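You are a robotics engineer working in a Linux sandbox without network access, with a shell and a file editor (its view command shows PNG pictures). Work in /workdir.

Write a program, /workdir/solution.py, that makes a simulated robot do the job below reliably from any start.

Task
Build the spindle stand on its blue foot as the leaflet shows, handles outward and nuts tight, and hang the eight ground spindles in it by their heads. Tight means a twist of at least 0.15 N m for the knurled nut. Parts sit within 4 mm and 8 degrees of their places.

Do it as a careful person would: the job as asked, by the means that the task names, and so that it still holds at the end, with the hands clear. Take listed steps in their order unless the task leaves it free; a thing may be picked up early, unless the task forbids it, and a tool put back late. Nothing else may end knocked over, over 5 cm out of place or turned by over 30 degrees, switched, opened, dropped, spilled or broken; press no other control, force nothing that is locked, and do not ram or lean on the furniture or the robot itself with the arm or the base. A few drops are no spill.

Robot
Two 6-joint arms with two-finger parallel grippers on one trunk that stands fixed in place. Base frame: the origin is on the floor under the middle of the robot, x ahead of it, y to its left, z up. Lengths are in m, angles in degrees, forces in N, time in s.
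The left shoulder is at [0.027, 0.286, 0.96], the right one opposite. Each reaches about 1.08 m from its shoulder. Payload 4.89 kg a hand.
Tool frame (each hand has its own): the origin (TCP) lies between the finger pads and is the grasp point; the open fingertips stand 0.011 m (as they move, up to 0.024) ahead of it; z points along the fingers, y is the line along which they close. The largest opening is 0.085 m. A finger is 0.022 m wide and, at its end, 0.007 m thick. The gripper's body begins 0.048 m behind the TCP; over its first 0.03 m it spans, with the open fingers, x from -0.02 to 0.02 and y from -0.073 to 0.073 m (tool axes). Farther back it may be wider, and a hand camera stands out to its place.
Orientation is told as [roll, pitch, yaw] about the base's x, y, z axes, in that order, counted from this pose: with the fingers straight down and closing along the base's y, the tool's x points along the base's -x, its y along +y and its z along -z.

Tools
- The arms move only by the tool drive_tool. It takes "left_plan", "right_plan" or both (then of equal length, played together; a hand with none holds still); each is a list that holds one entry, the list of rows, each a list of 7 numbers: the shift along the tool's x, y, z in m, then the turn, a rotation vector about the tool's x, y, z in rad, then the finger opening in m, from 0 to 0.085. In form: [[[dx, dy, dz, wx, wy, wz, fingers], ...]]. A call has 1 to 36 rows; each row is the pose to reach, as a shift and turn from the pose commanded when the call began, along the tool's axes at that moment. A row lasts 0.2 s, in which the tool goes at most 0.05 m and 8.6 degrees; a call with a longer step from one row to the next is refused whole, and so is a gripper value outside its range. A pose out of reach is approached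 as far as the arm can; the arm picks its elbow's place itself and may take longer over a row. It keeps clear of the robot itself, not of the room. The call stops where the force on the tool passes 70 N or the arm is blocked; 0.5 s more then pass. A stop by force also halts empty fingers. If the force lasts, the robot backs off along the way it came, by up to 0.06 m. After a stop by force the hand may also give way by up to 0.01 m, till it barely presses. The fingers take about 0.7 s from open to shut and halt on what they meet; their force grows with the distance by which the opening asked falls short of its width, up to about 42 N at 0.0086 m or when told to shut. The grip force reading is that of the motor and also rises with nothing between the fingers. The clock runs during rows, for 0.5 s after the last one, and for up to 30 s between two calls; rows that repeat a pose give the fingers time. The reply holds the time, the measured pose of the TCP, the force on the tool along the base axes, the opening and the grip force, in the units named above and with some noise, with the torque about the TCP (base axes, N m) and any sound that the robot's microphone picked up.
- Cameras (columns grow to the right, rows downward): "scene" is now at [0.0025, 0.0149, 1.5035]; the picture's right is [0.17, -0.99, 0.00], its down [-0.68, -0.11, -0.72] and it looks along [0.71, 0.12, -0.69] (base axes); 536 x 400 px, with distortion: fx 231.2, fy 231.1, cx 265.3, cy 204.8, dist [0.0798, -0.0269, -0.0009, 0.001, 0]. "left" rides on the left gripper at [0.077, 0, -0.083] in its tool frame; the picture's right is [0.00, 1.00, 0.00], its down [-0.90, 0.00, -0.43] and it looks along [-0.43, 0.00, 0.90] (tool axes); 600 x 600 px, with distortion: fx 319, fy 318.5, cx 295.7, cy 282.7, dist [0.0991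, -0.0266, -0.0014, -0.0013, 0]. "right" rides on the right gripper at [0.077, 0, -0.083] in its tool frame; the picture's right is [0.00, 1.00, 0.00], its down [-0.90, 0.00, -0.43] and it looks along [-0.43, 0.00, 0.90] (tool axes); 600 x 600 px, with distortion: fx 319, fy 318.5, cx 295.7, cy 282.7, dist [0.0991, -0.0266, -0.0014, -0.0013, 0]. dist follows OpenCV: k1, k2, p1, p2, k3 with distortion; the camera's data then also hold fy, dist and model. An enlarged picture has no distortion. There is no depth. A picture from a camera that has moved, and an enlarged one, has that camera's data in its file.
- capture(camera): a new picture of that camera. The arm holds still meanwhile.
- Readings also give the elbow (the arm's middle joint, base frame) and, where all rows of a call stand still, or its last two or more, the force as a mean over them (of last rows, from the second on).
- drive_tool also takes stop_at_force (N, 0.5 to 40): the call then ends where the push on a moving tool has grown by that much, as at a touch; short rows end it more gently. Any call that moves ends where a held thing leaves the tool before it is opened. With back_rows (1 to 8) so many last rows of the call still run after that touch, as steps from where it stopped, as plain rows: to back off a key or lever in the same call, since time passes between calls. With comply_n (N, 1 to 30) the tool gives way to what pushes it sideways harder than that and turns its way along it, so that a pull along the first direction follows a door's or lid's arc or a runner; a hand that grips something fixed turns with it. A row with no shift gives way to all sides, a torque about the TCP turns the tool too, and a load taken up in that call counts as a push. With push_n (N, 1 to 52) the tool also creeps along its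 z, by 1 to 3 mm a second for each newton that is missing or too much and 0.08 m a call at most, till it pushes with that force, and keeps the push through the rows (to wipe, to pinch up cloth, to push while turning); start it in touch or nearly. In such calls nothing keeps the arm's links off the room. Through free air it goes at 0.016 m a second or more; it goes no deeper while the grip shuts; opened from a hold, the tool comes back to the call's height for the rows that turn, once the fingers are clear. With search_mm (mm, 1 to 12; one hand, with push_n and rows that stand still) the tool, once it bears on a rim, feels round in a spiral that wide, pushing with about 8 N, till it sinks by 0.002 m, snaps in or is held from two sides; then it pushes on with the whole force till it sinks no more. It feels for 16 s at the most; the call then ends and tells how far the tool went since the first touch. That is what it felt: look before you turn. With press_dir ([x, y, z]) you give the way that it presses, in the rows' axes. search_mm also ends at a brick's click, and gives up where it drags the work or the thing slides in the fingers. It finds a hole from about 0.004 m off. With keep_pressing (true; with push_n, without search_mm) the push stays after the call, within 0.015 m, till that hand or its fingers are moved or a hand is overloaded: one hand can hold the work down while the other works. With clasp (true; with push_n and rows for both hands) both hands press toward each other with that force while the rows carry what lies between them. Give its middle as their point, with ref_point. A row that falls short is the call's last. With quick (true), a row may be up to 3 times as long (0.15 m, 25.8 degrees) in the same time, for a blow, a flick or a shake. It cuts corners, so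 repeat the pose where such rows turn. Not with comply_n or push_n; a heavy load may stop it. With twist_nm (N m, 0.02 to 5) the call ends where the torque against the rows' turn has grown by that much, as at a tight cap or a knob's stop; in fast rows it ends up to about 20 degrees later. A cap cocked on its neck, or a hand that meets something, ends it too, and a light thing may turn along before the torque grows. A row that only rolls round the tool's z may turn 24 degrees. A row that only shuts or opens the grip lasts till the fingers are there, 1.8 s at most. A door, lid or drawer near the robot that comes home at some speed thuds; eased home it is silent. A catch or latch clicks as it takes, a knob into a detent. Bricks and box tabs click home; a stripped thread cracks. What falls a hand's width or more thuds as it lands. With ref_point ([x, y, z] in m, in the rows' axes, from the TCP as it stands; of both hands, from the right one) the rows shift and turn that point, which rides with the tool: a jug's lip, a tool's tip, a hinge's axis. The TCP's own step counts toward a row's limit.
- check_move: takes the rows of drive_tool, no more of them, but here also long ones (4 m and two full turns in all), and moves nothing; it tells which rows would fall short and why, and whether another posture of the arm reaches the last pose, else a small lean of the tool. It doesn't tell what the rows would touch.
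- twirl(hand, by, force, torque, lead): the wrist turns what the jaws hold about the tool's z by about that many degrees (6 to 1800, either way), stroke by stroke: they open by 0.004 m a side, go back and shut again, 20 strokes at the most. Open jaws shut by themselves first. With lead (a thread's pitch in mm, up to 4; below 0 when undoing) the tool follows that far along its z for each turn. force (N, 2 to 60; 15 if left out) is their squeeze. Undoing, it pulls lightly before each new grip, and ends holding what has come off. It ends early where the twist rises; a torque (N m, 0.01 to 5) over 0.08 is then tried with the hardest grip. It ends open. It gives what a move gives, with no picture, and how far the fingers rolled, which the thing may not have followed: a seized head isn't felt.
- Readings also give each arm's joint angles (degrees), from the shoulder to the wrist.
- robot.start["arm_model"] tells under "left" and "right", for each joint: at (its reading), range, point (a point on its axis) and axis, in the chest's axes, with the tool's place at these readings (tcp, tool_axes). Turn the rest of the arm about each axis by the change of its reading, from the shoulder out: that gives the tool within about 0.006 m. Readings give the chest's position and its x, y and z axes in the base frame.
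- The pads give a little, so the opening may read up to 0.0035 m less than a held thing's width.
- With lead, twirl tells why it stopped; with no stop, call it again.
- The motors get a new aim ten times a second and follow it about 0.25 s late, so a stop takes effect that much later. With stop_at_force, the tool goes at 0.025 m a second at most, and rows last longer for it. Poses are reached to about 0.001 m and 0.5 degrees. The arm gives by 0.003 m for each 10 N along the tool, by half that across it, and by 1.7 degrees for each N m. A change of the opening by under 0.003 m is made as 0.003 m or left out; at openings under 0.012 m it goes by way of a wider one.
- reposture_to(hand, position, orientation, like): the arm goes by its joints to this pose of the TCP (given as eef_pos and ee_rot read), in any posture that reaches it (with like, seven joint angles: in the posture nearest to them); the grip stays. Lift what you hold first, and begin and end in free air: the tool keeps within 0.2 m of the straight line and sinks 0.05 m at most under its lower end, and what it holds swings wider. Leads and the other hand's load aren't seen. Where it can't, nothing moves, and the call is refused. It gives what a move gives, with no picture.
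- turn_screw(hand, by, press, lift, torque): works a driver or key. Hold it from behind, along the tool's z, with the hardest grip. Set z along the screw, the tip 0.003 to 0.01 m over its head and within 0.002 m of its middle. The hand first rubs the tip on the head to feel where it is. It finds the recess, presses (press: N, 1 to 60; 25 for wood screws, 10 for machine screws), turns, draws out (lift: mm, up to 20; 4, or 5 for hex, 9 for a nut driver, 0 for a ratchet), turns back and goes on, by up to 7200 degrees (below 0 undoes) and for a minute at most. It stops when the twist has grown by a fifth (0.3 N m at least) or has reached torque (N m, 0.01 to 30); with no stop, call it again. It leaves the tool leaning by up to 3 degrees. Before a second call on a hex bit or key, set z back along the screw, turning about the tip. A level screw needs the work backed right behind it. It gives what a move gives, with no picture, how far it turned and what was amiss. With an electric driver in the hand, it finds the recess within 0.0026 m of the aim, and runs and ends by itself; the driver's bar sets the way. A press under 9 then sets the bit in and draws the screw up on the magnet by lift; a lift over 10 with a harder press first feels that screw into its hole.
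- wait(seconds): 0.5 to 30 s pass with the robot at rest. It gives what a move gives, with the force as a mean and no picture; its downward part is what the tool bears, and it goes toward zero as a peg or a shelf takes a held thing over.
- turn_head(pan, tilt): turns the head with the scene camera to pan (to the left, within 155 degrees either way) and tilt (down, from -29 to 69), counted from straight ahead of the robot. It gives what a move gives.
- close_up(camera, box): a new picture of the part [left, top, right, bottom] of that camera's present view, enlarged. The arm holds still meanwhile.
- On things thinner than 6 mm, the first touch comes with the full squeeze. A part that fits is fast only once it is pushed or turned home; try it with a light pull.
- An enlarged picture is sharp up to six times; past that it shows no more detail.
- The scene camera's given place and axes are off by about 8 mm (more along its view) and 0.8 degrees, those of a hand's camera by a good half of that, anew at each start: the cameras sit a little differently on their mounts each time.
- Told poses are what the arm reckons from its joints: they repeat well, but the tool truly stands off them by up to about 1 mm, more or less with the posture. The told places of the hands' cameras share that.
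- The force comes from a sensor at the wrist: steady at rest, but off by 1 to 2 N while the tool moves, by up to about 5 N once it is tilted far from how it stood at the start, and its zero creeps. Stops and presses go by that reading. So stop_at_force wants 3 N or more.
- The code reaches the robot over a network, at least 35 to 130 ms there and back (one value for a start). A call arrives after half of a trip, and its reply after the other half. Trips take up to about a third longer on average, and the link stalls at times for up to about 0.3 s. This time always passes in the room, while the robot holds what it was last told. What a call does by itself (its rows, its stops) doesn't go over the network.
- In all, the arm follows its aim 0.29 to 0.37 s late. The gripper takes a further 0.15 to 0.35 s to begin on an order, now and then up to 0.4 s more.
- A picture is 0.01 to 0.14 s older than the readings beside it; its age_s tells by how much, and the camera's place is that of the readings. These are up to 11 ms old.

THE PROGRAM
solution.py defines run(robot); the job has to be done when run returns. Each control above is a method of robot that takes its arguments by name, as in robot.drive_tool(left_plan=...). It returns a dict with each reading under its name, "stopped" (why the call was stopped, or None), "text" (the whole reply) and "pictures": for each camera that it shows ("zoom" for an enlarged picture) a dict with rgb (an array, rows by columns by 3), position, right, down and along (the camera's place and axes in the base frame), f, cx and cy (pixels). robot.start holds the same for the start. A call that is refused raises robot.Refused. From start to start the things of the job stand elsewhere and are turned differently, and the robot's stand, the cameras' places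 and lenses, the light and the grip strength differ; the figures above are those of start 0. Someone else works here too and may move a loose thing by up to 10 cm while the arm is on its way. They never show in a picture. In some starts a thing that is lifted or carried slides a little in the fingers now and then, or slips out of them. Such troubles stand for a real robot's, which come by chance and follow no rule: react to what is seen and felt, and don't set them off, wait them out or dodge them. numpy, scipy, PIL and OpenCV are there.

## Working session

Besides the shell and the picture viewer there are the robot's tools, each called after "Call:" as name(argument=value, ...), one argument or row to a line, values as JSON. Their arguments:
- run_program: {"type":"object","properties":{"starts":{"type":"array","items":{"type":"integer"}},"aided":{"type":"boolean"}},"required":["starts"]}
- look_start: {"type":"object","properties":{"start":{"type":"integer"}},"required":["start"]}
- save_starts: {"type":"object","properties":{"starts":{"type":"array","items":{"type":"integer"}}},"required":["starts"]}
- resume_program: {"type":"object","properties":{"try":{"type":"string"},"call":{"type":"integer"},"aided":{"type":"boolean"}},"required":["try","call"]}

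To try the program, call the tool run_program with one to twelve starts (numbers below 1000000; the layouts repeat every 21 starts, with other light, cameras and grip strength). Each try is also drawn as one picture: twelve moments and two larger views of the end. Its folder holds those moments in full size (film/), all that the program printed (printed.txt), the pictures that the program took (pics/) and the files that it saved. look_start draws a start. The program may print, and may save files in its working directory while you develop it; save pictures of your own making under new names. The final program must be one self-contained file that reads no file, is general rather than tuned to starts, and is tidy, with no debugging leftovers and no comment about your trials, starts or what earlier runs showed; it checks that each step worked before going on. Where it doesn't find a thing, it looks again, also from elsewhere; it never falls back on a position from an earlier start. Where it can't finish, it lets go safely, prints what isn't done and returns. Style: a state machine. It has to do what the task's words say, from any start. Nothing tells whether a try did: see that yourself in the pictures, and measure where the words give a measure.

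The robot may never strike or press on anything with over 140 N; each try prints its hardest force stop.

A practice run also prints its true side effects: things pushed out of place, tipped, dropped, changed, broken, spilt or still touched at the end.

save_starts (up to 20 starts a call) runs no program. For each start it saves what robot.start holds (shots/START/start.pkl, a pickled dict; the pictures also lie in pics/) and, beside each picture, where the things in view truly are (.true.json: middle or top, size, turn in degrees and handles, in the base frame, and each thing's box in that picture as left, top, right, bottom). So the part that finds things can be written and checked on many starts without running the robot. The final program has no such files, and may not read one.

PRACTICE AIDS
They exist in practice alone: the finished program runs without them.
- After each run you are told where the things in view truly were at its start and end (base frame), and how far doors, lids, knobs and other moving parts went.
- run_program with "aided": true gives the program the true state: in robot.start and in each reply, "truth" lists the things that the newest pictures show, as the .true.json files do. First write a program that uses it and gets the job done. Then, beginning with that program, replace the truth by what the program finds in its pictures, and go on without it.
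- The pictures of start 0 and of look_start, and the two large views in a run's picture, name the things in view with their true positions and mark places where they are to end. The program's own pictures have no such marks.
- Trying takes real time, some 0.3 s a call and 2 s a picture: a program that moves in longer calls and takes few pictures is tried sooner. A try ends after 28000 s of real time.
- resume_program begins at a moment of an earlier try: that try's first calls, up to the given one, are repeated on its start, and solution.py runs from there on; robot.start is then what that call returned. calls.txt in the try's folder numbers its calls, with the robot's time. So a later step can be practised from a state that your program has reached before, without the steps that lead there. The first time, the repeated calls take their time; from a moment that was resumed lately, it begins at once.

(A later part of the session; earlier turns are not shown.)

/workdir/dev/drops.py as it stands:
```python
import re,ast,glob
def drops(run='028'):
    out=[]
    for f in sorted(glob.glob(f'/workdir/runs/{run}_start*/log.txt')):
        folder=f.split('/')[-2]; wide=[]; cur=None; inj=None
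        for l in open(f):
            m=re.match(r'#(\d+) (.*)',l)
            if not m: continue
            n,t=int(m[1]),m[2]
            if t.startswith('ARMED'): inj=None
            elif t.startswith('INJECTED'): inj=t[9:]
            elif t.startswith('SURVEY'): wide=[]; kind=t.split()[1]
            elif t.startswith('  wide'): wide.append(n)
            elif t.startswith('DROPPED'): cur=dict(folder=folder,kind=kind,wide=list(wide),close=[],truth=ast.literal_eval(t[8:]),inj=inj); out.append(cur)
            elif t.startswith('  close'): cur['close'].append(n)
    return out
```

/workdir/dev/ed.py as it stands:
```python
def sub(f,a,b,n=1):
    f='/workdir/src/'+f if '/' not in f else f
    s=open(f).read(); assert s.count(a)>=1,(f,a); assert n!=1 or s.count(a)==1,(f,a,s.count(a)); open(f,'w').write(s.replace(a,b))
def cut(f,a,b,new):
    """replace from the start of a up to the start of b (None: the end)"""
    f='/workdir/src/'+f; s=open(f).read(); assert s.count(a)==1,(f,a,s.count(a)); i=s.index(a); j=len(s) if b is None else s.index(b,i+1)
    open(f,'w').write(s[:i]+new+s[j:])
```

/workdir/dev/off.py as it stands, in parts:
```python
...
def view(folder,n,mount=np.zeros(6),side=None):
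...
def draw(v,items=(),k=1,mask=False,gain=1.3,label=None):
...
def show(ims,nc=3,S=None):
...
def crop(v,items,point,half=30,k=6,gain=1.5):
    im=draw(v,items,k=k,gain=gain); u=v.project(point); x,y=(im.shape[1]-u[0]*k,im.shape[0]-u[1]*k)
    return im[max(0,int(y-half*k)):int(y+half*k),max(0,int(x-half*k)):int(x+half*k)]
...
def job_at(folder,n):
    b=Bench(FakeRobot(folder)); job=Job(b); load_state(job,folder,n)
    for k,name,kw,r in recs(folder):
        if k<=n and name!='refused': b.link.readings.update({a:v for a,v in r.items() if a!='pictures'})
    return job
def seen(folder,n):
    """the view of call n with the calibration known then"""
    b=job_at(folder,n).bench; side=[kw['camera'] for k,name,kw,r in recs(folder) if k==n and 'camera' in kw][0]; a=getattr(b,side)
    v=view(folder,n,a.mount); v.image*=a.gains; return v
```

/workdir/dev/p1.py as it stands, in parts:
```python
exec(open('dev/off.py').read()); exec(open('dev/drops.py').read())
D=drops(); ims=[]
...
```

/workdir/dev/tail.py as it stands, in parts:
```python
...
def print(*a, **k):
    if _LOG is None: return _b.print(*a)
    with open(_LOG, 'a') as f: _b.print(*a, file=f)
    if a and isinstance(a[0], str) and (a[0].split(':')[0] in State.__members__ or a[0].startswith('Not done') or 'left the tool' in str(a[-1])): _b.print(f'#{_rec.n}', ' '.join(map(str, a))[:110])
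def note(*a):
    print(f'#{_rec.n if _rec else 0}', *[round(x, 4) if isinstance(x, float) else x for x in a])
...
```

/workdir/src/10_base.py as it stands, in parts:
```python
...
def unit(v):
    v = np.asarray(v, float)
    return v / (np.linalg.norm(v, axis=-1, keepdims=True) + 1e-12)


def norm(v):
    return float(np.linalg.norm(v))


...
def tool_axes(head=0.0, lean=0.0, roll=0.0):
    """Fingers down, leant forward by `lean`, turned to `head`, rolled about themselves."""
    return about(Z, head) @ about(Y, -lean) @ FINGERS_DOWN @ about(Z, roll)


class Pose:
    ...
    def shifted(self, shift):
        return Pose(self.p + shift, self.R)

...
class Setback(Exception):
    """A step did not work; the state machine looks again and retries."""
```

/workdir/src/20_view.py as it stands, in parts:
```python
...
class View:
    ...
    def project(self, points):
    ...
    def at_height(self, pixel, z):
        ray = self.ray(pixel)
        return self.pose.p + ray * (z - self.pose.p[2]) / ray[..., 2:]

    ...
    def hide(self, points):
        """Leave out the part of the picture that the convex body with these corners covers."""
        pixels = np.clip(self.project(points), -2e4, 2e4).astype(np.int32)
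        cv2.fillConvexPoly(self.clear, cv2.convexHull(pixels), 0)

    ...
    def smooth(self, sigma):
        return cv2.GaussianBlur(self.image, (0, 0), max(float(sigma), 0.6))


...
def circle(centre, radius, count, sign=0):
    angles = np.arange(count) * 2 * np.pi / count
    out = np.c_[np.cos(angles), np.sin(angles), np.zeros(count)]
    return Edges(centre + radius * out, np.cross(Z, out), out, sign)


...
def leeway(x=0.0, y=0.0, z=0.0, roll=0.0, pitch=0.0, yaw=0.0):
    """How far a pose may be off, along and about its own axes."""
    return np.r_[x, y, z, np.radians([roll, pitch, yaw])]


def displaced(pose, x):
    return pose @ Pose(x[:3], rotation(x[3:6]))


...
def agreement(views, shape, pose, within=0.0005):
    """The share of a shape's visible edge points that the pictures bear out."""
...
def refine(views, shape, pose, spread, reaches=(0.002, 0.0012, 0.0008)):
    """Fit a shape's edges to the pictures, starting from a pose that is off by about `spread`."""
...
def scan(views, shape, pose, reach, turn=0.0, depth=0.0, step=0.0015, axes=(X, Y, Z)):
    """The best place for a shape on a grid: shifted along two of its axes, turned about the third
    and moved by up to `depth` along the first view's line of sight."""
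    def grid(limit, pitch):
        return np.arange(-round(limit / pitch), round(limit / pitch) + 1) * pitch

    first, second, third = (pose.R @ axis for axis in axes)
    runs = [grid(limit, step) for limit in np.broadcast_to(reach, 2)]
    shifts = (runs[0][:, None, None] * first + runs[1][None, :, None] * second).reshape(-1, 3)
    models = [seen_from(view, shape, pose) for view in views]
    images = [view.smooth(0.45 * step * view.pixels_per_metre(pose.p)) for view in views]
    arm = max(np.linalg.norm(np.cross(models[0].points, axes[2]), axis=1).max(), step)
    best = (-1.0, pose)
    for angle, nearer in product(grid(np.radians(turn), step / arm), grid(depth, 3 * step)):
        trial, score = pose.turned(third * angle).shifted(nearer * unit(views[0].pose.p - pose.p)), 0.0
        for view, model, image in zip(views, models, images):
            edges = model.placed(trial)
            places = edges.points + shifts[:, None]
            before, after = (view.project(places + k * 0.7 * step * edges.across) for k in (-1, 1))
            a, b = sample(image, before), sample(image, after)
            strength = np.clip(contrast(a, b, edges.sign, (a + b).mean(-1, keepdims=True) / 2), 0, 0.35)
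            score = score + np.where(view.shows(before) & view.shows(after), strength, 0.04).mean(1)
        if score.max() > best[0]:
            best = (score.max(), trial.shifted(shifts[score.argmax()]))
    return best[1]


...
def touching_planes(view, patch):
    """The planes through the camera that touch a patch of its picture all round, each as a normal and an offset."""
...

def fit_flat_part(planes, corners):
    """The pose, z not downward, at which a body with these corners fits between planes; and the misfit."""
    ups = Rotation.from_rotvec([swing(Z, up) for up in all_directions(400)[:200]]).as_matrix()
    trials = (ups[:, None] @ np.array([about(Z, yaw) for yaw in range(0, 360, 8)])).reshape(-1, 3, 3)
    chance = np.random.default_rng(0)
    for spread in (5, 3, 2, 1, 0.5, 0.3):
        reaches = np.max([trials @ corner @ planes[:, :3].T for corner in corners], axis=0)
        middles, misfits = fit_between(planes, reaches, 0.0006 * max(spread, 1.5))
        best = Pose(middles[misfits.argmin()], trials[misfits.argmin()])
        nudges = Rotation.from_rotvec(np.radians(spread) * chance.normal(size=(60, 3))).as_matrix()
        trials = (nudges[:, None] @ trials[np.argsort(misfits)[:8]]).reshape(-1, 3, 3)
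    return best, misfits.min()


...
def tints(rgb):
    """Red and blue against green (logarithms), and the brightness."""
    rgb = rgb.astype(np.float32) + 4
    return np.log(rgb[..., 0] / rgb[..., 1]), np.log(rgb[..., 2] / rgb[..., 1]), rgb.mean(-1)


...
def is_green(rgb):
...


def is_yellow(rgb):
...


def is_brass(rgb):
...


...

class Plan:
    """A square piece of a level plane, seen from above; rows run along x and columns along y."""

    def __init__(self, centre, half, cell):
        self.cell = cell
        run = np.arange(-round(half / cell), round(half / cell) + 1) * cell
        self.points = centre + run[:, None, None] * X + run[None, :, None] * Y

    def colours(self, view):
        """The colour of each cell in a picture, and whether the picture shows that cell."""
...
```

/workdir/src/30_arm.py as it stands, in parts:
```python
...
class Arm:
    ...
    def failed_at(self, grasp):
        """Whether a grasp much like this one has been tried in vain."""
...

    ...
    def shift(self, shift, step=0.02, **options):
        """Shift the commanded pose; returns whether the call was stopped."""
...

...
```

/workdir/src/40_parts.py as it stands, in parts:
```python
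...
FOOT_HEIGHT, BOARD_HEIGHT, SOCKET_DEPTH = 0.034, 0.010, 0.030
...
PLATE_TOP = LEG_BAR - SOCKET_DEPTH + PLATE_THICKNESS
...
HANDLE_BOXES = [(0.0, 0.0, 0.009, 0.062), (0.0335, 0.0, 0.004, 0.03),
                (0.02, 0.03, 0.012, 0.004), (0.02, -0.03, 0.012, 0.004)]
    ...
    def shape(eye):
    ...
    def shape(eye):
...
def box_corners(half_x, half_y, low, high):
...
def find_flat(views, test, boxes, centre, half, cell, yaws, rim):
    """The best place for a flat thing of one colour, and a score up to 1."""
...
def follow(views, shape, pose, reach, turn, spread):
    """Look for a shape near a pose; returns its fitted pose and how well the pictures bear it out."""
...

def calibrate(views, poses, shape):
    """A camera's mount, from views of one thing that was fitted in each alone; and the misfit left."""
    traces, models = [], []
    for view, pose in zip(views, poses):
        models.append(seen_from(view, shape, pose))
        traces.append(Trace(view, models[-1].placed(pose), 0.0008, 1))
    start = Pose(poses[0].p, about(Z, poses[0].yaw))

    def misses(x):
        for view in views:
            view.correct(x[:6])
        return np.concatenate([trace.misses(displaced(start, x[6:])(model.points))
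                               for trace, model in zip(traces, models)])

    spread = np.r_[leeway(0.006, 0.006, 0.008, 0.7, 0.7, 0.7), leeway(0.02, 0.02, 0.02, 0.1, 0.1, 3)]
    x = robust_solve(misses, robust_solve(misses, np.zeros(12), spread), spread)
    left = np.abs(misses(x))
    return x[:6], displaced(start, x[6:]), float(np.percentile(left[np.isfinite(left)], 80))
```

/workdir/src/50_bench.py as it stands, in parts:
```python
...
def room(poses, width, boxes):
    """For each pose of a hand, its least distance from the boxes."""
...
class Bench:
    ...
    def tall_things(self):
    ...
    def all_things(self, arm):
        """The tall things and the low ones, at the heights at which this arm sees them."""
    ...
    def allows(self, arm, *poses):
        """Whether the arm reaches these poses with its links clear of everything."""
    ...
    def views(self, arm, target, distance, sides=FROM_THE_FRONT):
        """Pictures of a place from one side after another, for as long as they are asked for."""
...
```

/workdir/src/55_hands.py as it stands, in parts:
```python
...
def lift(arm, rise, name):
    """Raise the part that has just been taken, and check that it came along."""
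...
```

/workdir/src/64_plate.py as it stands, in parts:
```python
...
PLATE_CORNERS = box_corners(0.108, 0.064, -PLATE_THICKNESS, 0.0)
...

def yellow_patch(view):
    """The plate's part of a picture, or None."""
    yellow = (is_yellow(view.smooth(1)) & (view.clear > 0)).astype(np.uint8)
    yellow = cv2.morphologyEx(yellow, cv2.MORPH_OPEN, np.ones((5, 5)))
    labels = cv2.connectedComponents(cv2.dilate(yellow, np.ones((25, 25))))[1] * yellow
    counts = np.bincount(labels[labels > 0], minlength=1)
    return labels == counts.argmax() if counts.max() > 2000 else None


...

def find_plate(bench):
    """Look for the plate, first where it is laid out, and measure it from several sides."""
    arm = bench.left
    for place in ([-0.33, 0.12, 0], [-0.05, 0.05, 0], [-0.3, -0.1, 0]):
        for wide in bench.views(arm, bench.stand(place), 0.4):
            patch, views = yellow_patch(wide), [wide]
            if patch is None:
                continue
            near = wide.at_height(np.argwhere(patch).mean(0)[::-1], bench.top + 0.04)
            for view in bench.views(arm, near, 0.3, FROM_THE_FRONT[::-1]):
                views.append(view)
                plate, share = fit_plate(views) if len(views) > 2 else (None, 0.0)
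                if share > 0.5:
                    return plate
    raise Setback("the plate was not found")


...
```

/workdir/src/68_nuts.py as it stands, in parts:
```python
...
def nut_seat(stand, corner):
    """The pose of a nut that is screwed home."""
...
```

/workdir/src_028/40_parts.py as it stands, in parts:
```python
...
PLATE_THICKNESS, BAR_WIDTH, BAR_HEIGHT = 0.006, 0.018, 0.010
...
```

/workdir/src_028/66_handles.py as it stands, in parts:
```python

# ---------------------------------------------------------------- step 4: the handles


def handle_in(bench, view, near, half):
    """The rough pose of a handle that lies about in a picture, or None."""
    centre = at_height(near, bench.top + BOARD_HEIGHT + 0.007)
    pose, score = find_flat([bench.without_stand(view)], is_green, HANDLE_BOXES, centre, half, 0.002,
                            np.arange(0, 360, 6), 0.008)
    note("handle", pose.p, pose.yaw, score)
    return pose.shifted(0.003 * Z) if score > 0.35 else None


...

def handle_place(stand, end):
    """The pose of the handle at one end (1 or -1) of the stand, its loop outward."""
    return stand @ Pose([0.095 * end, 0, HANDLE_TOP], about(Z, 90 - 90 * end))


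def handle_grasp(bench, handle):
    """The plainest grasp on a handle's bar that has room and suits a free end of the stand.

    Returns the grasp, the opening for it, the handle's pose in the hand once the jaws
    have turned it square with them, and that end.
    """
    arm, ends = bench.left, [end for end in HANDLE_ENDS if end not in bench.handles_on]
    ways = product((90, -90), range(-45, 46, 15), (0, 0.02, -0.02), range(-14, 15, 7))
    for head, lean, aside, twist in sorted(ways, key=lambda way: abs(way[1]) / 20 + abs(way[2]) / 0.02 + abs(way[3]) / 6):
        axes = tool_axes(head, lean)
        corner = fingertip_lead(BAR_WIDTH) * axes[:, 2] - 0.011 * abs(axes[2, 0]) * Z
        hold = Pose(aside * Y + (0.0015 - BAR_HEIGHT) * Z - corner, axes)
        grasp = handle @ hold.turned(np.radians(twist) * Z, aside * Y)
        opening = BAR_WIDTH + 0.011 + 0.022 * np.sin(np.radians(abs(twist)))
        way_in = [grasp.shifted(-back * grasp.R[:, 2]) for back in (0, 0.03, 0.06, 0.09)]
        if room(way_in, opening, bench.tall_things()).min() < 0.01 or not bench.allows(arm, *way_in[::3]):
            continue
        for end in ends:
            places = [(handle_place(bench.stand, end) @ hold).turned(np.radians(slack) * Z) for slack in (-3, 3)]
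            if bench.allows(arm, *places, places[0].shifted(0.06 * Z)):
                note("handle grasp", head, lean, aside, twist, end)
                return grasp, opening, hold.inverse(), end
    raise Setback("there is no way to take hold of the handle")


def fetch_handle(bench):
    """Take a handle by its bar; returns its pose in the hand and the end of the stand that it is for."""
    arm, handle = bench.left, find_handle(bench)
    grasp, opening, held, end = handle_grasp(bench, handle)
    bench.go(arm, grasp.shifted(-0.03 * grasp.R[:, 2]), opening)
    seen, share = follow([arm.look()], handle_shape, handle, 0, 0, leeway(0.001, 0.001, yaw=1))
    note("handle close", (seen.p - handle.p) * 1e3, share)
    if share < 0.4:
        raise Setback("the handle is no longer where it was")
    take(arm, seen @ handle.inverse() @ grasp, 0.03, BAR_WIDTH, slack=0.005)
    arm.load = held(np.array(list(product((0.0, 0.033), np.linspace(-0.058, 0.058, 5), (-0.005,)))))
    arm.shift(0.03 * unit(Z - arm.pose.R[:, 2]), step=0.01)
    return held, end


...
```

```bash
cd /workdir && cat > dev/h1.py <<'E'
exec(open('dev/off.py').read()); exec(open('dev/drops.py').read())
D=drops(); ims=[]
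HANDLE_CORNERS = np.vstack([box_corners(0.009, 0.062, -BAR_HEIGHT, 0.0), [(x, s * y, z) for s in (-1, 1) for x, y, z in ((0.0375, 0.022, -0.005), (0.034, 0.0305, -0.005), (0.0335, 0.022, -0.001), (0.0335, 0.022, -0.009))]])
def patch_near(view,near):
    m=(is_green(view.smooth(1))&(view.clear>0)).astype(np.uint8); m=cv2.morphologyEx(m,cv2.MORPH_OPEN,np.ones((3,3)))
    n,labels,stats,cs=cv2.connectedComponentsWithStats(m)
    ok=[k for k in range(1,n) if stats[k,4]>500]
    return labels==min(ok,key=lambda k:norm(cs[k]-view.project(near))) if ok else None
_note=note; note=lambda *a:None
for i in (6,7,8,9,10,24,45,47,48,49,51,57,58):
    d=D[i]; f=d['folder']; views=[seen(f,n) for n in d['close'][::-1]]; c=np.array(d['truth']['centre'])
    b=job_at(f,d['close'][0]).bench
    pl=[touching_planes(v,p) for v in views for p in [patch_near(v,c)] if p is not None]
    t=time.time(); rough,mis=fit_flat_part(np.vstack(pl),HANDLE_CORNERS)
    h=refine(views,handle_shape,rough,leeway(0.003,0.003,0.003,3,8,3),(0.003,0.002,0.0012,0.0008)); s=agreement(views,handle_shape,h)
    out=f"{i} tilt {d['truth']['tilt']} | outline {mis*1e3:.1f} {np.round((h([0.014,0,-0.005])-c)*1e3,1)} tilt {rough.tilt:.0f} {h.tilt:.0f} share {s:.2f}"
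    b.without_stand=lambda v:v
    g=handle_in(b,views[-1],c,0.17); fits=[]
    if g is not None:
        for roll, pitch in ((0, 0), (12, 0), (-12, 0), (0, 15), (0, -15)):
            guess = scan(views[::-1], handle_shape, displaced(g, leeway(roll=roll, pitch=pitch)), 0.006, 4, 0.009)
            fits.append(follow(views, handle_shape, guess, 0, 0, leeway(0.003, 0.003, 0.003, 6, 8, 3)))
        g,s2=max(fits,key=lambda x:x[1]); out+=f" | old {np.round((g([0.014,0,-0.005])-c)*1e3,1)} tilt {g.tilt:.0f} share {s2:.2f} first {fits[0][1]:.2f}"
    print(out)
    ims.append(crop(views[2],[(handle_shape,h)],c,half=110,k=2,gain=1.25).copy()); cv2.putText(ims[-1],str(i),(4,24),0,0.9,(255,255,255),2)
show(ims,5,340)
E
python3 dev/h1.py
```

```text
6 tilt 13 | outline 0.6 [ 1.3  1.1 -1.7] tilt 13 13 share 0.75 | old [ 1.3  1.1 -2.1] tilt 12 share 0.75 first 0.75
7 tilt 13 | outline 0.7 [ 2.3  0.9 -0.3] tilt 10 13 share 0.89 | old [-5.   4.2 -2.1] tilt 13 share 0.55 first 0.46
8 tilt 7 | outline 1.4 [ 0.5 -1.8 -1.5] tilt 8 7 share 0.89 | old [ 0.5 -1.9 -1.4] tilt 7 share 0.90 first 0.90
9 tilt 0 | outline 1.5 [-41.1  28.1  13.5] tilt 14 15 share 0.52 | old [-40.7  27.2   6.6] tilt 7 share 0.88 first 0.87
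10 tilt 170 | outline 0.6 [-3.4 -2.7 -1.8] tilt 7 11 share 0.75 | old [73.8 38.1 -2.8] tilt 2 share 0.88 first 0.88
24 tilt 11 | outline 1.0 [ 0.8  0.5 -1.8] tilt 12 10 share 0.78 | old [ 0.1 -0.7  2.7] tilt 13 share 0.50 first 0.41
45 tilt 14 | outline 0.7 [-3.8 -0.9 -1.3] tilt 16 16 share 0.83 | old [-3.8 -0.9 -1.3] tilt 16 share 0.83 first 0.65
47 tilt 9 | outline 1.6 [-41.2  -6.6  42.3] tilt 53 51 share 0.18 | old [-2.6 -1.7 -0.1] tilt 4 share 0.59 first 0.59
48 tilt 7 | outline 1.8 [-31.4  38.   50.6] tilt 40 38 share 0.21 | old [-5.4 -2.4  2.9] tilt 1 share 0.59 first 0.59
49 tilt 0 | outline 1.1 [-1.9 -1.1 -0. ] tilt 11 12 share 0.34 | old [-9.4  7.5 -1.4] tilt 12 share 0.36 first 0.29
51 tilt 10 | outline 1.7 [-39.9 -46.1  57.1] tilt 6 7 share 0.23 | old [-3.6  0.2 -0.6] tilt 6 share 0.69 first 0.69
57 tilt 0 | outline 0.8 [-3.  -0.1 -0.3] tilt 4 2 share 0.77 | old [ -33.4  132.8 -130.1] tilt 2 share 0.86 first 0.82
58 tilt 28 | outline 0.6 [-1.5  1.6 -1.7] tilt 28 29 share 0.75 | old [-2.3  1.2  1.8] tilt 12 share 0.39 first 0.38
```

View /workdir/pics/m.png

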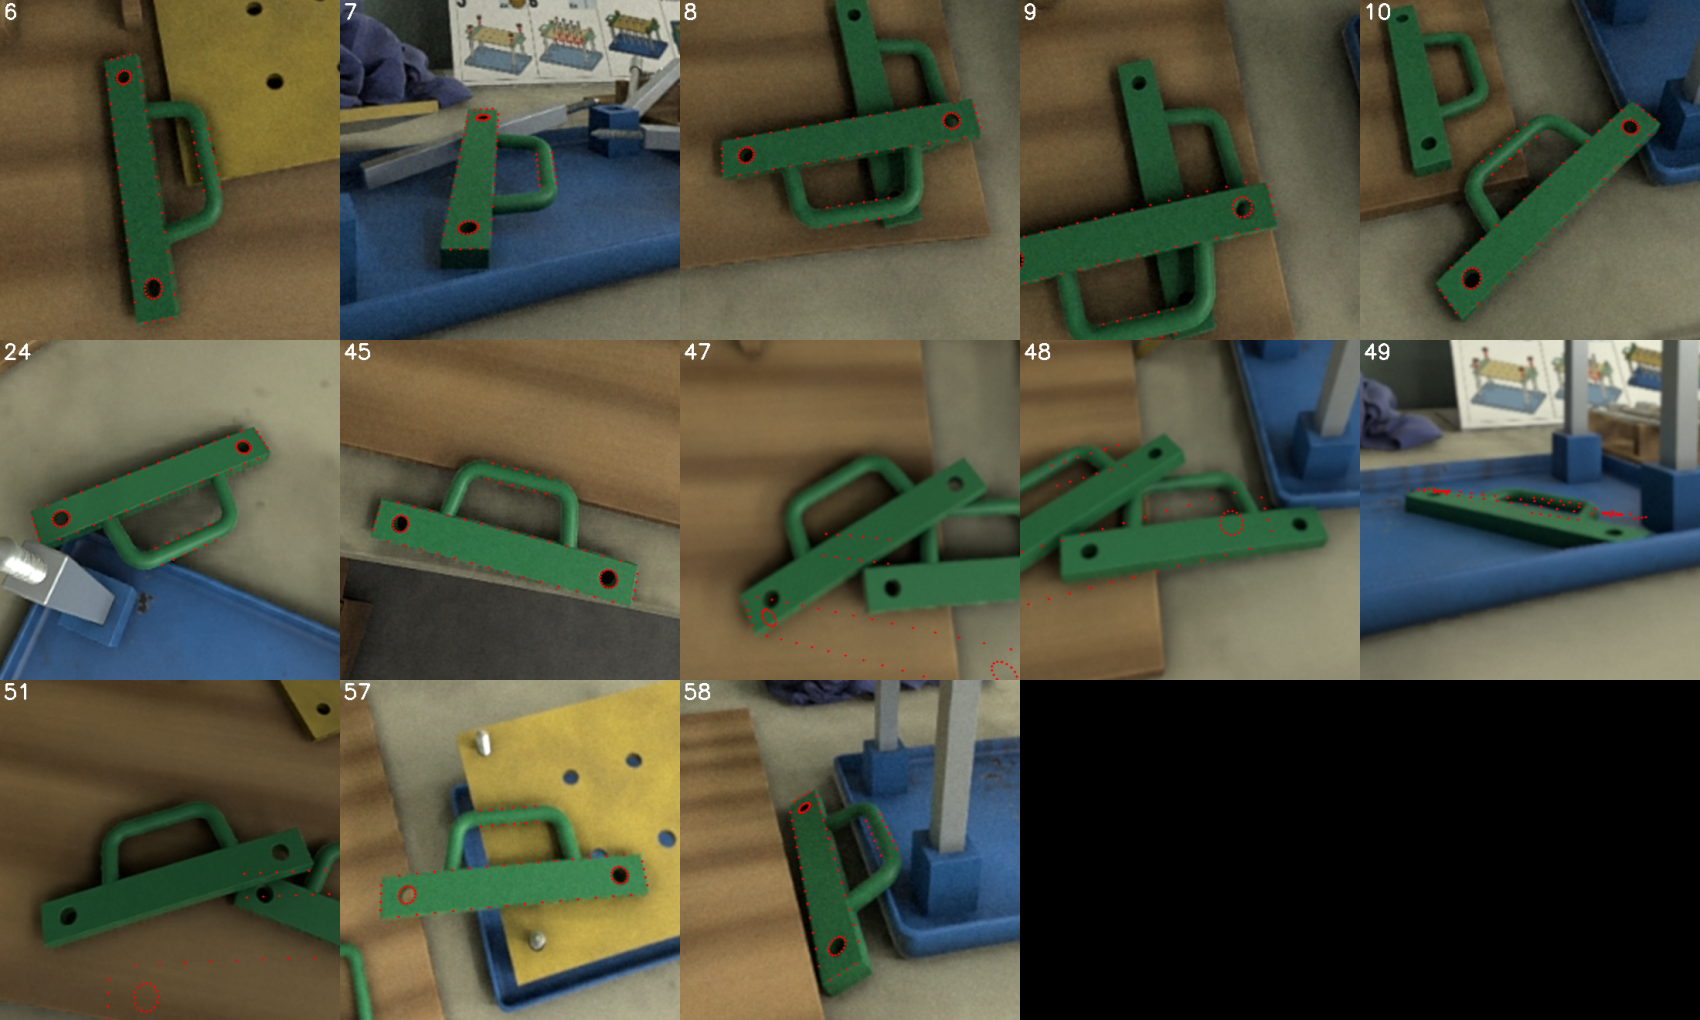

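```bash
cd /workdir && python3 - <<'E'
exec(open('dev/ed.py').read())
sub('20_view.py','''class Plan:
''','''def patch_of(view, test, bridge=1, near=None):
    """The largest patch of a colour in a picture, or that nearest to a place; gaps of `bridge` pixels don't part it."""
    mask = cv2.morphologyEx((test(view.smooth(1)) & (view.clear > 0)).astype(np.uint8), cv2.MORPH_OPEN, np.ones((3, 3)))
    _, labels, stats, middles = cv2.connectedComponentsWithStats(cv2.dilate(mask, np.ones((bridge, bridge))))
    large = [k for k in range(1, len(stats)) if (mask[labels == k] > 0).sum() > 500]
    best = min(large, key=lambda k: -stats[k, 4] if near is None else norm(middles[k] - view.project(near)), default=None)
    return None if best is None else (labels == best) & (mask > 0)


class Plan:
''')
cut('20_view.py','def fit_flat_part(planes, corners):','    ups = ','''def fit_patches(views, patches, corners):
    """The pose, z not downward, at which a body with these corners fills a patch in each picture; or None."""
    outlines = [touching_planes(view, patch) for view, patch in zip(views, patches) if patch is not None]
    if len(outlines) < 2:
        return None
    planes = np.vstack(outlines)
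''')
sub('20_view.py','    return best, misfits.min()\n','    return best\n')
sub('40_parts.py','''def calibrate(views, poses, shape):''','''def best_fit(views, shape, guesses, spread):
    """The best of the fits of a shape that begin at some rough poses, and how well the pictures bear it out."""
    best = (None, 0.0)
    for guess in guesses:
        if guess is not None and best[1] < 0.8:
            pose = refine(views, shape, guess, spread, (0.0035, 0.002, 0.0012, 0.0008))
            best = max(best, (pose, agreement(views, shape, pose)), key=lambda fit: fit[1])
            note("  fit", shape.__name__, pose.p, pose.yaw, pose.tilt, agreement(views, shape, pose))
    return best


def calibrate(views, poses, shape):''')
cut('64_plate.py','def yellow_patch(view):','def find_plate(bench):','')
cut('64_plate.py','            patch, views = yellow_patch(wide), [wide]','    raise Setback("the plate was not found")','''            views, patches = [wide], [patch_of(wide, is_yellow, 25)]
            if patches[0] is None:
                continue
            near = wide.at_height(np.argwhere(patches[0]).mean(0)[::-1], bench.top + 0.04)
            for view in bench.views(arm, near, 0.3, FROM_THE_FRONT[::-1]):
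                views, patches = views + [view], patches + [patch_of(view, is_yellow, 25)]
                guess = fit_patches(views, patches, PLATE_CORNERS) if len(views) > 2 else None
                plate, share = best_fit(views, plate_shape, [guess], leeway(0.002, 0.002, 0.003, 1.5, 1, 1))
                if share > 0.5:
                    return plate
''')
cut('66_handles.py','def handle_in(bench, view, near, half):','def handle_place(stand, end):','''HANDLE_CORNERS = np.vstack([box_corners(0.009, 0.062, -BAR_HEIGHT, 0.0),
                            [(x, side * y, -0.005) for x, y in ((0.0375, 0.022), (0.034, 0.0305)) for side in (-1, 1)]])


def handle_in(bench, view, near, half):
    """The rough pose of a loose handle that a picture shows on the bench or on the plate, or None."""
    for end in bench.handles_on:
        view.hide(handle_place(bench.stand, end)(1.1 * HANDLE_CORNERS + 0.004 * np.sign(HANDLE_CORNERS + 0.005 * Z)))
    fits = [find_flat([view], is_green, HANDLE_BOXES, at_height(near, height + 0.007), half, 0.002, np.arange(0, 360, 6), 0.008)
            for height in (bench.top + BOARD_HEIGHT, bench.stand.p[2] + PLATE_TOP)]
    pose, score = max(fits, key=lambda fit: fit[1])
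    note("handle", pose.p, pose.yaw, [round(fit[1], 2) for fit in fits])
    return pose.shifted(0.003 * Z) if score > 0.35 else None


def handle_guesses(views, flat):
    """Rough poses of a handle: by its outline, and at some tilts from the place where it would lie flat."""
    yield fit_patches(views, [patch_of(view, is_green, near=flat.p) for view in views], HANDLE_CORNERS)
    for roll, pitch in ((0, 0), (12, 0), (-12, 0), (0, 15), (0, -15)):
        yield scan(views[::-1], handle_shape, displaced(flat, leeway(roll=roll, pitch=pitch)), 0.006, 4, 0.009)


def find_handle(bench):
    """Find a handle that is not in its place, and measure it from several sides."""
    arm = bench.left
    for place in ([-0.33, 0.0, 0], [0.0, 0.0, 0], [-0.5, 0.0, 0]):
        target = at_height(bench.stand(place), bench.top)
        for wide in bench.views(arm, target, 0.38):
            flat, views = handle_in(bench, wide, target, 0.33), []
            for view in bench.views(arm, flat.p, 0.27, ((25, -40, 1), (0, 0, 1), (25, 40, 1))) if flat else []:
                views.append(view)
                flat = handle_in(bench, view, flat.p, 0.17) or flat
                guesses = handle_guesses(views, flat) if len(views) > 1 else []
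                handle, share = best_fit(views, handle_shape, guesses, leeway(0.003, 0.003, 0.003, 6, 8, 3))
                if share > (0.7 if len(views) == 2 else 0.55):
                    return handle
    raise Setback("no handle was found")


''')
sub('66_handles.py','''# ---------------------------------------------------------------- step 4: the handles


HANDLE_C''','''# ---------------------------------------------------------------- step 4: the handles

HANDLE_C''')
cut('66_handles.py','    ways = product((90, -90), range(-45, 46, 15)','        axes = tool_axes(head, lean)','''    ways = sorted(product((90, -90), range(-45, 46, 15), (0, 0.02, -0.02, 0.035, -0.035), range(-14, 15, 7)),
                  key=lambda way: abs(way[1]) / 20 + abs(way[2]) / 0.02 + abs(way[3]) / 6)
    for margin, (head, lean, aside, twist) in product((0.01, 0.001), ways):
''')
sub('66_handles.py','''        if room(way_in, opening, bench.tall_things()).min() < 0.01 or not bench.allows(arm, *way_in[::3]):
            continue
''','''        if (arm.failed_at(grasp) or room(way_in, opening, bench.tall_things()).min() < margin
                or room(way_in, opening, bench.all_things(arm)).min() < 0.0003 or not bench.allows(arm, *way_in[::3])):
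            continue
''')
sub('66_handles.py','way_in = [grasp.shifted(-back * grasp.R[:, 2]) for back in (0, 0.03, 0.06, 0.09)]','way_in = [grasp.shifted(-back * grasp.R[:, 2]) for back in (0.004, 0.03, 0.06, 0.09)]')
sub('66_handles.py','    arm.shift(0.03 * unit(Z - arm.pose.R[:, 2]), step=0.01)\n','    lift(arm, 0.03 * unit(Z - arm.pose.R[:, 2]), "handle")\n')
sub('66_handles.py','HANDLE_CORNERS + 0.005 * Z)))','HANDLE_CORNERS + 0.005 * Z)))')
E
grep -h -B3 -A1 -E "left the (tool|hand)" runs/02[45]_start*/log.txt | grep -E "^(==|[A-Z_]+:)" | head -40; grep -c . runs/025_start42/log.txt
```

```text
== #394 FETCH_NUT t=1133 real=1686 cpu=33
== #404 SET_NUT t=1150 real=1704 cpu=33
SET_NUT: the left arm was stopped: stopped in row 12 (left hand): the held thing left the tool; the commanded pose is now the measured one
== #406 RECOVER t=1154 real=1708 cpu=33
== #737 PASS_SPINDLE t=2415 real=4055 cpu=39
PASS_SPINDLE: the right arm was stopped: stopped in row 12 (right hand): the held thing left the tool; the commanded pose is now the measured one
== #739 RECOVER t=2418 real=4059 cpu=40
== #269 TURN_NUT t=428 real=525 cpu=21
TURN_NUT: the right arm was stopped: stopped in row 13 (right hand): the held thing left the tool; the commanded pose is now the measured one
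== #277 RECOVER t=445 real=545 cpu=24
== #262 TURN_NUT t=416 real=488 cpu=25
TURN_NUT: the right arm was stopped: stopped in row 25 (right hand): the held thing left the tool; the commanded pose is now the measured one
== #272 RECOVER t=442 real=519 cpu=28
== #428 FETCH_NUT t=1026 real=1508 cpu=39
== #440 SET_NUT t=1046 real=1526 cpu=39
SET_NUT: the nut has left the hand
== #442 RECOVER t=1053 real=1533 cpu=40
== #187 SEAT_PLATE t=301 real=366 cpu=20
SEAT_PLATE: the plate has left the hand
== #195 RECOVER t=313 real=378 cpu=20
== #349 FETCH_NUT t=684 real=973 cpu=28
== #358 SET_NUT t=701 real=990 cpu=28
SET_NUT: the left arm was stopped: stopped in row 5 (left hand): the held thing left the tool; the commanded pose is now the measured one
== #360 RECOVER t=703 real=992 cpu=29
== #500 FETCH_NUT t=1111 real=1636 cpu=46
== #510 SET_NUT t=1129 real=1655 cpu=46
SET_NUT: the left arm was stopped: stopped in row 7 (left hand): the held thing left the tool; the commanded pose is now the measured one
== #512 RECOVER t=1131 real=1659 cpu=47
== #182 SEAT_PLATE t=280 real=338 cpu=19
SEAT_PLATE: the plate has left the hand
== #190 RECOVER t=293 real=352 cpu=20
325
```

```bash
cd /workdir && cat > dev/n9.py <<'E'
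exec(open('dev/off.py').read())
import re
ims=[]
for f in ('025_start42','025_start44','025_start46','025_start50'):
    L=open(f'runs/{f}/log.txt').read()
    ns=[int(m) for m in re.findall(r'#(\d+) nut on stud',L)]
    if not ns: continue
    v=seen(f,ns[-1]); red,blue,br=tints(v.smooth(1.2))
    ims+= [draw(v), ((red+0.1)*500)[::-1,::-1], ((blue+1.6)*200)[::-1,::-1], (is_brass(v.smooth(1.2))*255.)[::-1,::-1]]
show(ims,4,380)
E
python3 dev/n9.py
```

```text
(no output)
```

View /workdir/pics/m.png

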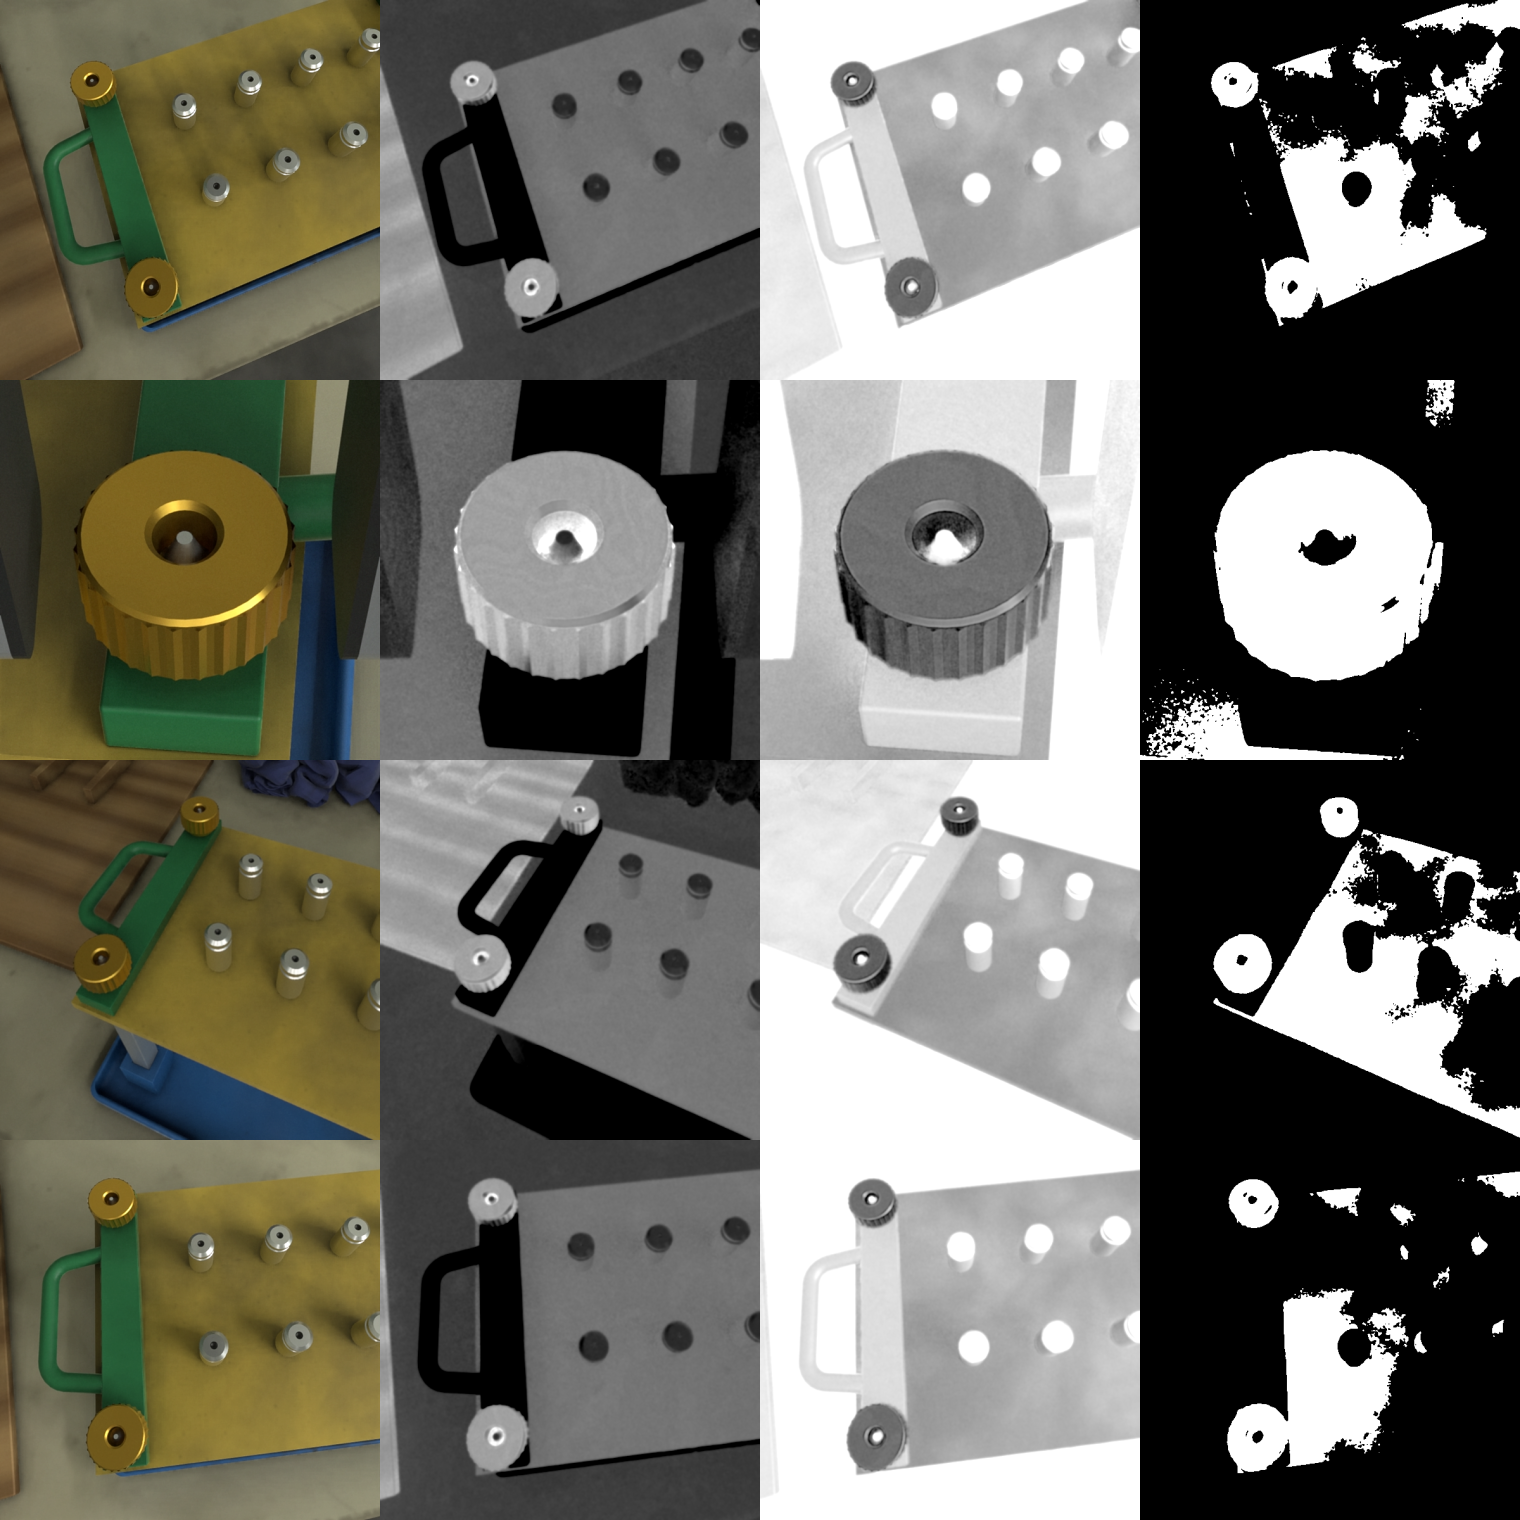

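```bash
cd /workdir && cat > dev/n10.py <<'E'
exec(open('dev/off.py').read())
import re
for f in sorted(glob.glob('runs/02[45]_start*')):
    f=f.split('/')[1]
    L=open(f'runs/{f}/log.txt').read()
    ns=[int(m) for m in re.findall(r'#(\d+) nut on stud',L)]
    if not ns: continue
    out=f
    for n in (ns[0],ns[-1]):
        v=seen(f,n); b=job_at(f,n).bench; red,blue,br=tints(v.smooth(1.2))
        m=is_brass(v.smooth(1.2))&(v.clear>0)
        near=np.zeros(m.shape,np.uint8); inner=near.copy()
        for k in range(4):
            s=nut_seat(b.stand,k)
            for im,r in ((near,0.016),(inner,0.009)):
                P=np.vstack([circle(z*Z,r,24).points for z in (-0.004,0.004)])
                if k in b.nuts_on or r>0.01: cv2.fillConvexPoly(im,cv2.convexHull(np.clip(v.project(s(P)),-5e3,5e3).astype(np.int32)),1)
        pl=is_yellow(v.smooth(1.2))&(near==0)&(v.clear>0); nu=m&(inner>0)
        g=red-blue
        if pl.sum()>100 and nu.sum()>100: out+=f" | plate red {np.percentile(red[pl],[50,99]).round(2)} r-b {np.percentile(g[pl],[50,99]).round(2)} nut red {np.percentile(red[nu],[2,10,50]).round(2)} r-b {np.percentile(g[nu],[2,10,50]).round(2)}"
    print(out)
E
python3 dev/n10.py
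```

```text
024_start30 | plate red [0.13 0.15] r-b [0.85 0.97] nut red [0.05 0.2  0.22] r-b [1.05 1.19 1.25]
024_start31 | plate red [0.12 0.14] r-b [0.87 0.94] nut red [-0.04  0.15  0.22] r-b [1.07 1.26 1.32] | plate red [0.13 0.14] r-b [0.86 0.99] nut red [0.07 0.21 0.22] r-b [1.05 1.21 1.27]
024_start33 | plate red [0.12 0.14] r-b [0.87 0.91] nut red [-0.03  0.18  0.22] r-b [1.06 1.24 1.28] | plate red [0.13 0.14] r-b [0.87 0.96] nut red [0.16 0.21 0.22] r-b [1.02 1.22 1.25]
024_start34 | plate red [0.13 0.14] r-b [0.85 0.96] nut red [0.17 0.21 0.22] r-b [1.05 1.21 1.25]
024_start35 | plate red [0.12 0.18] r-b [0.78 1.19] nut red [0.15 0.21 0.22] r-b [1.08 1.1  1.15] | plate red [0.13 0.15] r-b [0.86 0.96] nut red [0.1  0.19 0.22] r-b [1.01 1.15 1.26]
024_start36 | plate red [0.13 0.14] r-b [0.86 1.3 ] nut red [-0.13  0.21  0.22] r-b [1.09 1.24 1.33] | plate red [0.13 0.15] r-b [0.9  1.02] nut red [0.1  0.21 0.22] r-b [1.09 1.31 1.35]
024_start38 | plate red [0.13 0.14] r-b [0.86 0.98] nut red [0.14 0.2  0.22] r-b [1.05 1.22 1.27]
024_start39
024_start40 | plate red [0.12 0.14] r-b [0.87 0.93] nut red [-0.02  0.17  0.22] r-b [1.07 1.24 1.29] | plate red [0.13 0.15] r-b [0.87 0.97] nut red [0.11 0.2  0.22] r-b [1.01 1.18 1.28]
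025_start42 | plate red [0.11 0.13] r-b [0.86 0.98] nut red [-0.03  0.11  0.22] r-b [1.1  1.26 1.29] | plate red [0.13 0.14] r-b [0.87 0.99] nut red [0.11 0.21 0.22] r-b [1.04 1.25 1.3 ]
025_start43 | plate red [0.12 0.14] r-b [0.8  0.91] nut red [0.11 0.21 0.22] r-b [1.03 1.17 1.19]
025_start44 | plate red [0.12 0.14] r-b [0.87 0.92] nut red [-0.03  0.17  0.22] r-b [1.05 1.22 1.28] | plate red [0.11 0.14] r-b [0.82 0.95] nut red [0.19 0.21 0.22] r-b [1.07 1.23 1.27]
025_start45 | plate red [0.13 0.14] r-b [0.88 1.2 ] nut red [-0.21  0.2   0.22] r-b [1.11 1.22 1.27] | plate red [0.13 0.15] r-b [0.89 0.98] nut red [0.11 0.19 0.22] r-b [1.01 1.19 1.3 ]
025_start46 | plate red [0.12 0.14] r-b [0.89 0.93] nut red [-0.03  0.15  0.23] r-b [1.08 1.27 1.31] | plate red [0.14 0.15] r-b [0.9 1. ] nut red [0.14 0.2  0.23] r-b [1.03 1.22 1.34]
025_start47 | plate red [0.11 0.14] r-b [0.84 1.01] nut red [-0.07  0.11  0.21] r-b [1.12 1.25 1.3 ] | plate red [0.13 0.14] r-b [0.86 0.98] nut red [0.04 0.2  0.22] r-b [1.06 1.23 1.29]
025_start48 | plate red [0.12 0.14] r-b [0.89 0.94] nut red [-0.05  0.18  0.21] r-b [1.06 1.23 1.28] | plate red [0.13 0.15] r-b [0.87 0.97] nut red [0.09 0.19 0.21] r-b [1.   1.14 1.26]
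025_start50 | plate red [0.13 0.14] r-b [0.84 0.96] nut red [0.12 0.22 0.22] r-b [1.09 1.24 1.27]
025_start51 | plate red [0.11 0.14] r-b [0.85 0.89] nut red [-0.02  0.17  0.22] r-b [1.04 1.24 1.27] | plate red [0.13 0.14] r-b [0.84 0.95] nut red [0.08 0.21 0.22] r-b [1.06 1.2  1.24]
025_start53 | plate red [0.11 0.13] r-b [0.83 0.88] nut red [-0.06  0.19  0.22] r-b [1.06 1.24 1.27] | plate red [0.13 0.14] r-b [0.86 0.96] nut red [-0.02  0.17  0.22] r-b [1.01 1.16 1.26]
025_start58 | plate red [0.12 0.14] r-b [0.86 0.9 ] nut red [-0.04  0.14  0.22] r-b [1.06 1.25 1.28] | plate red [0.13 0.14] r-b [0.85 0.96] nut red [0.13 0.21 0.22] r-b [1.08 1.24 1.27]
```

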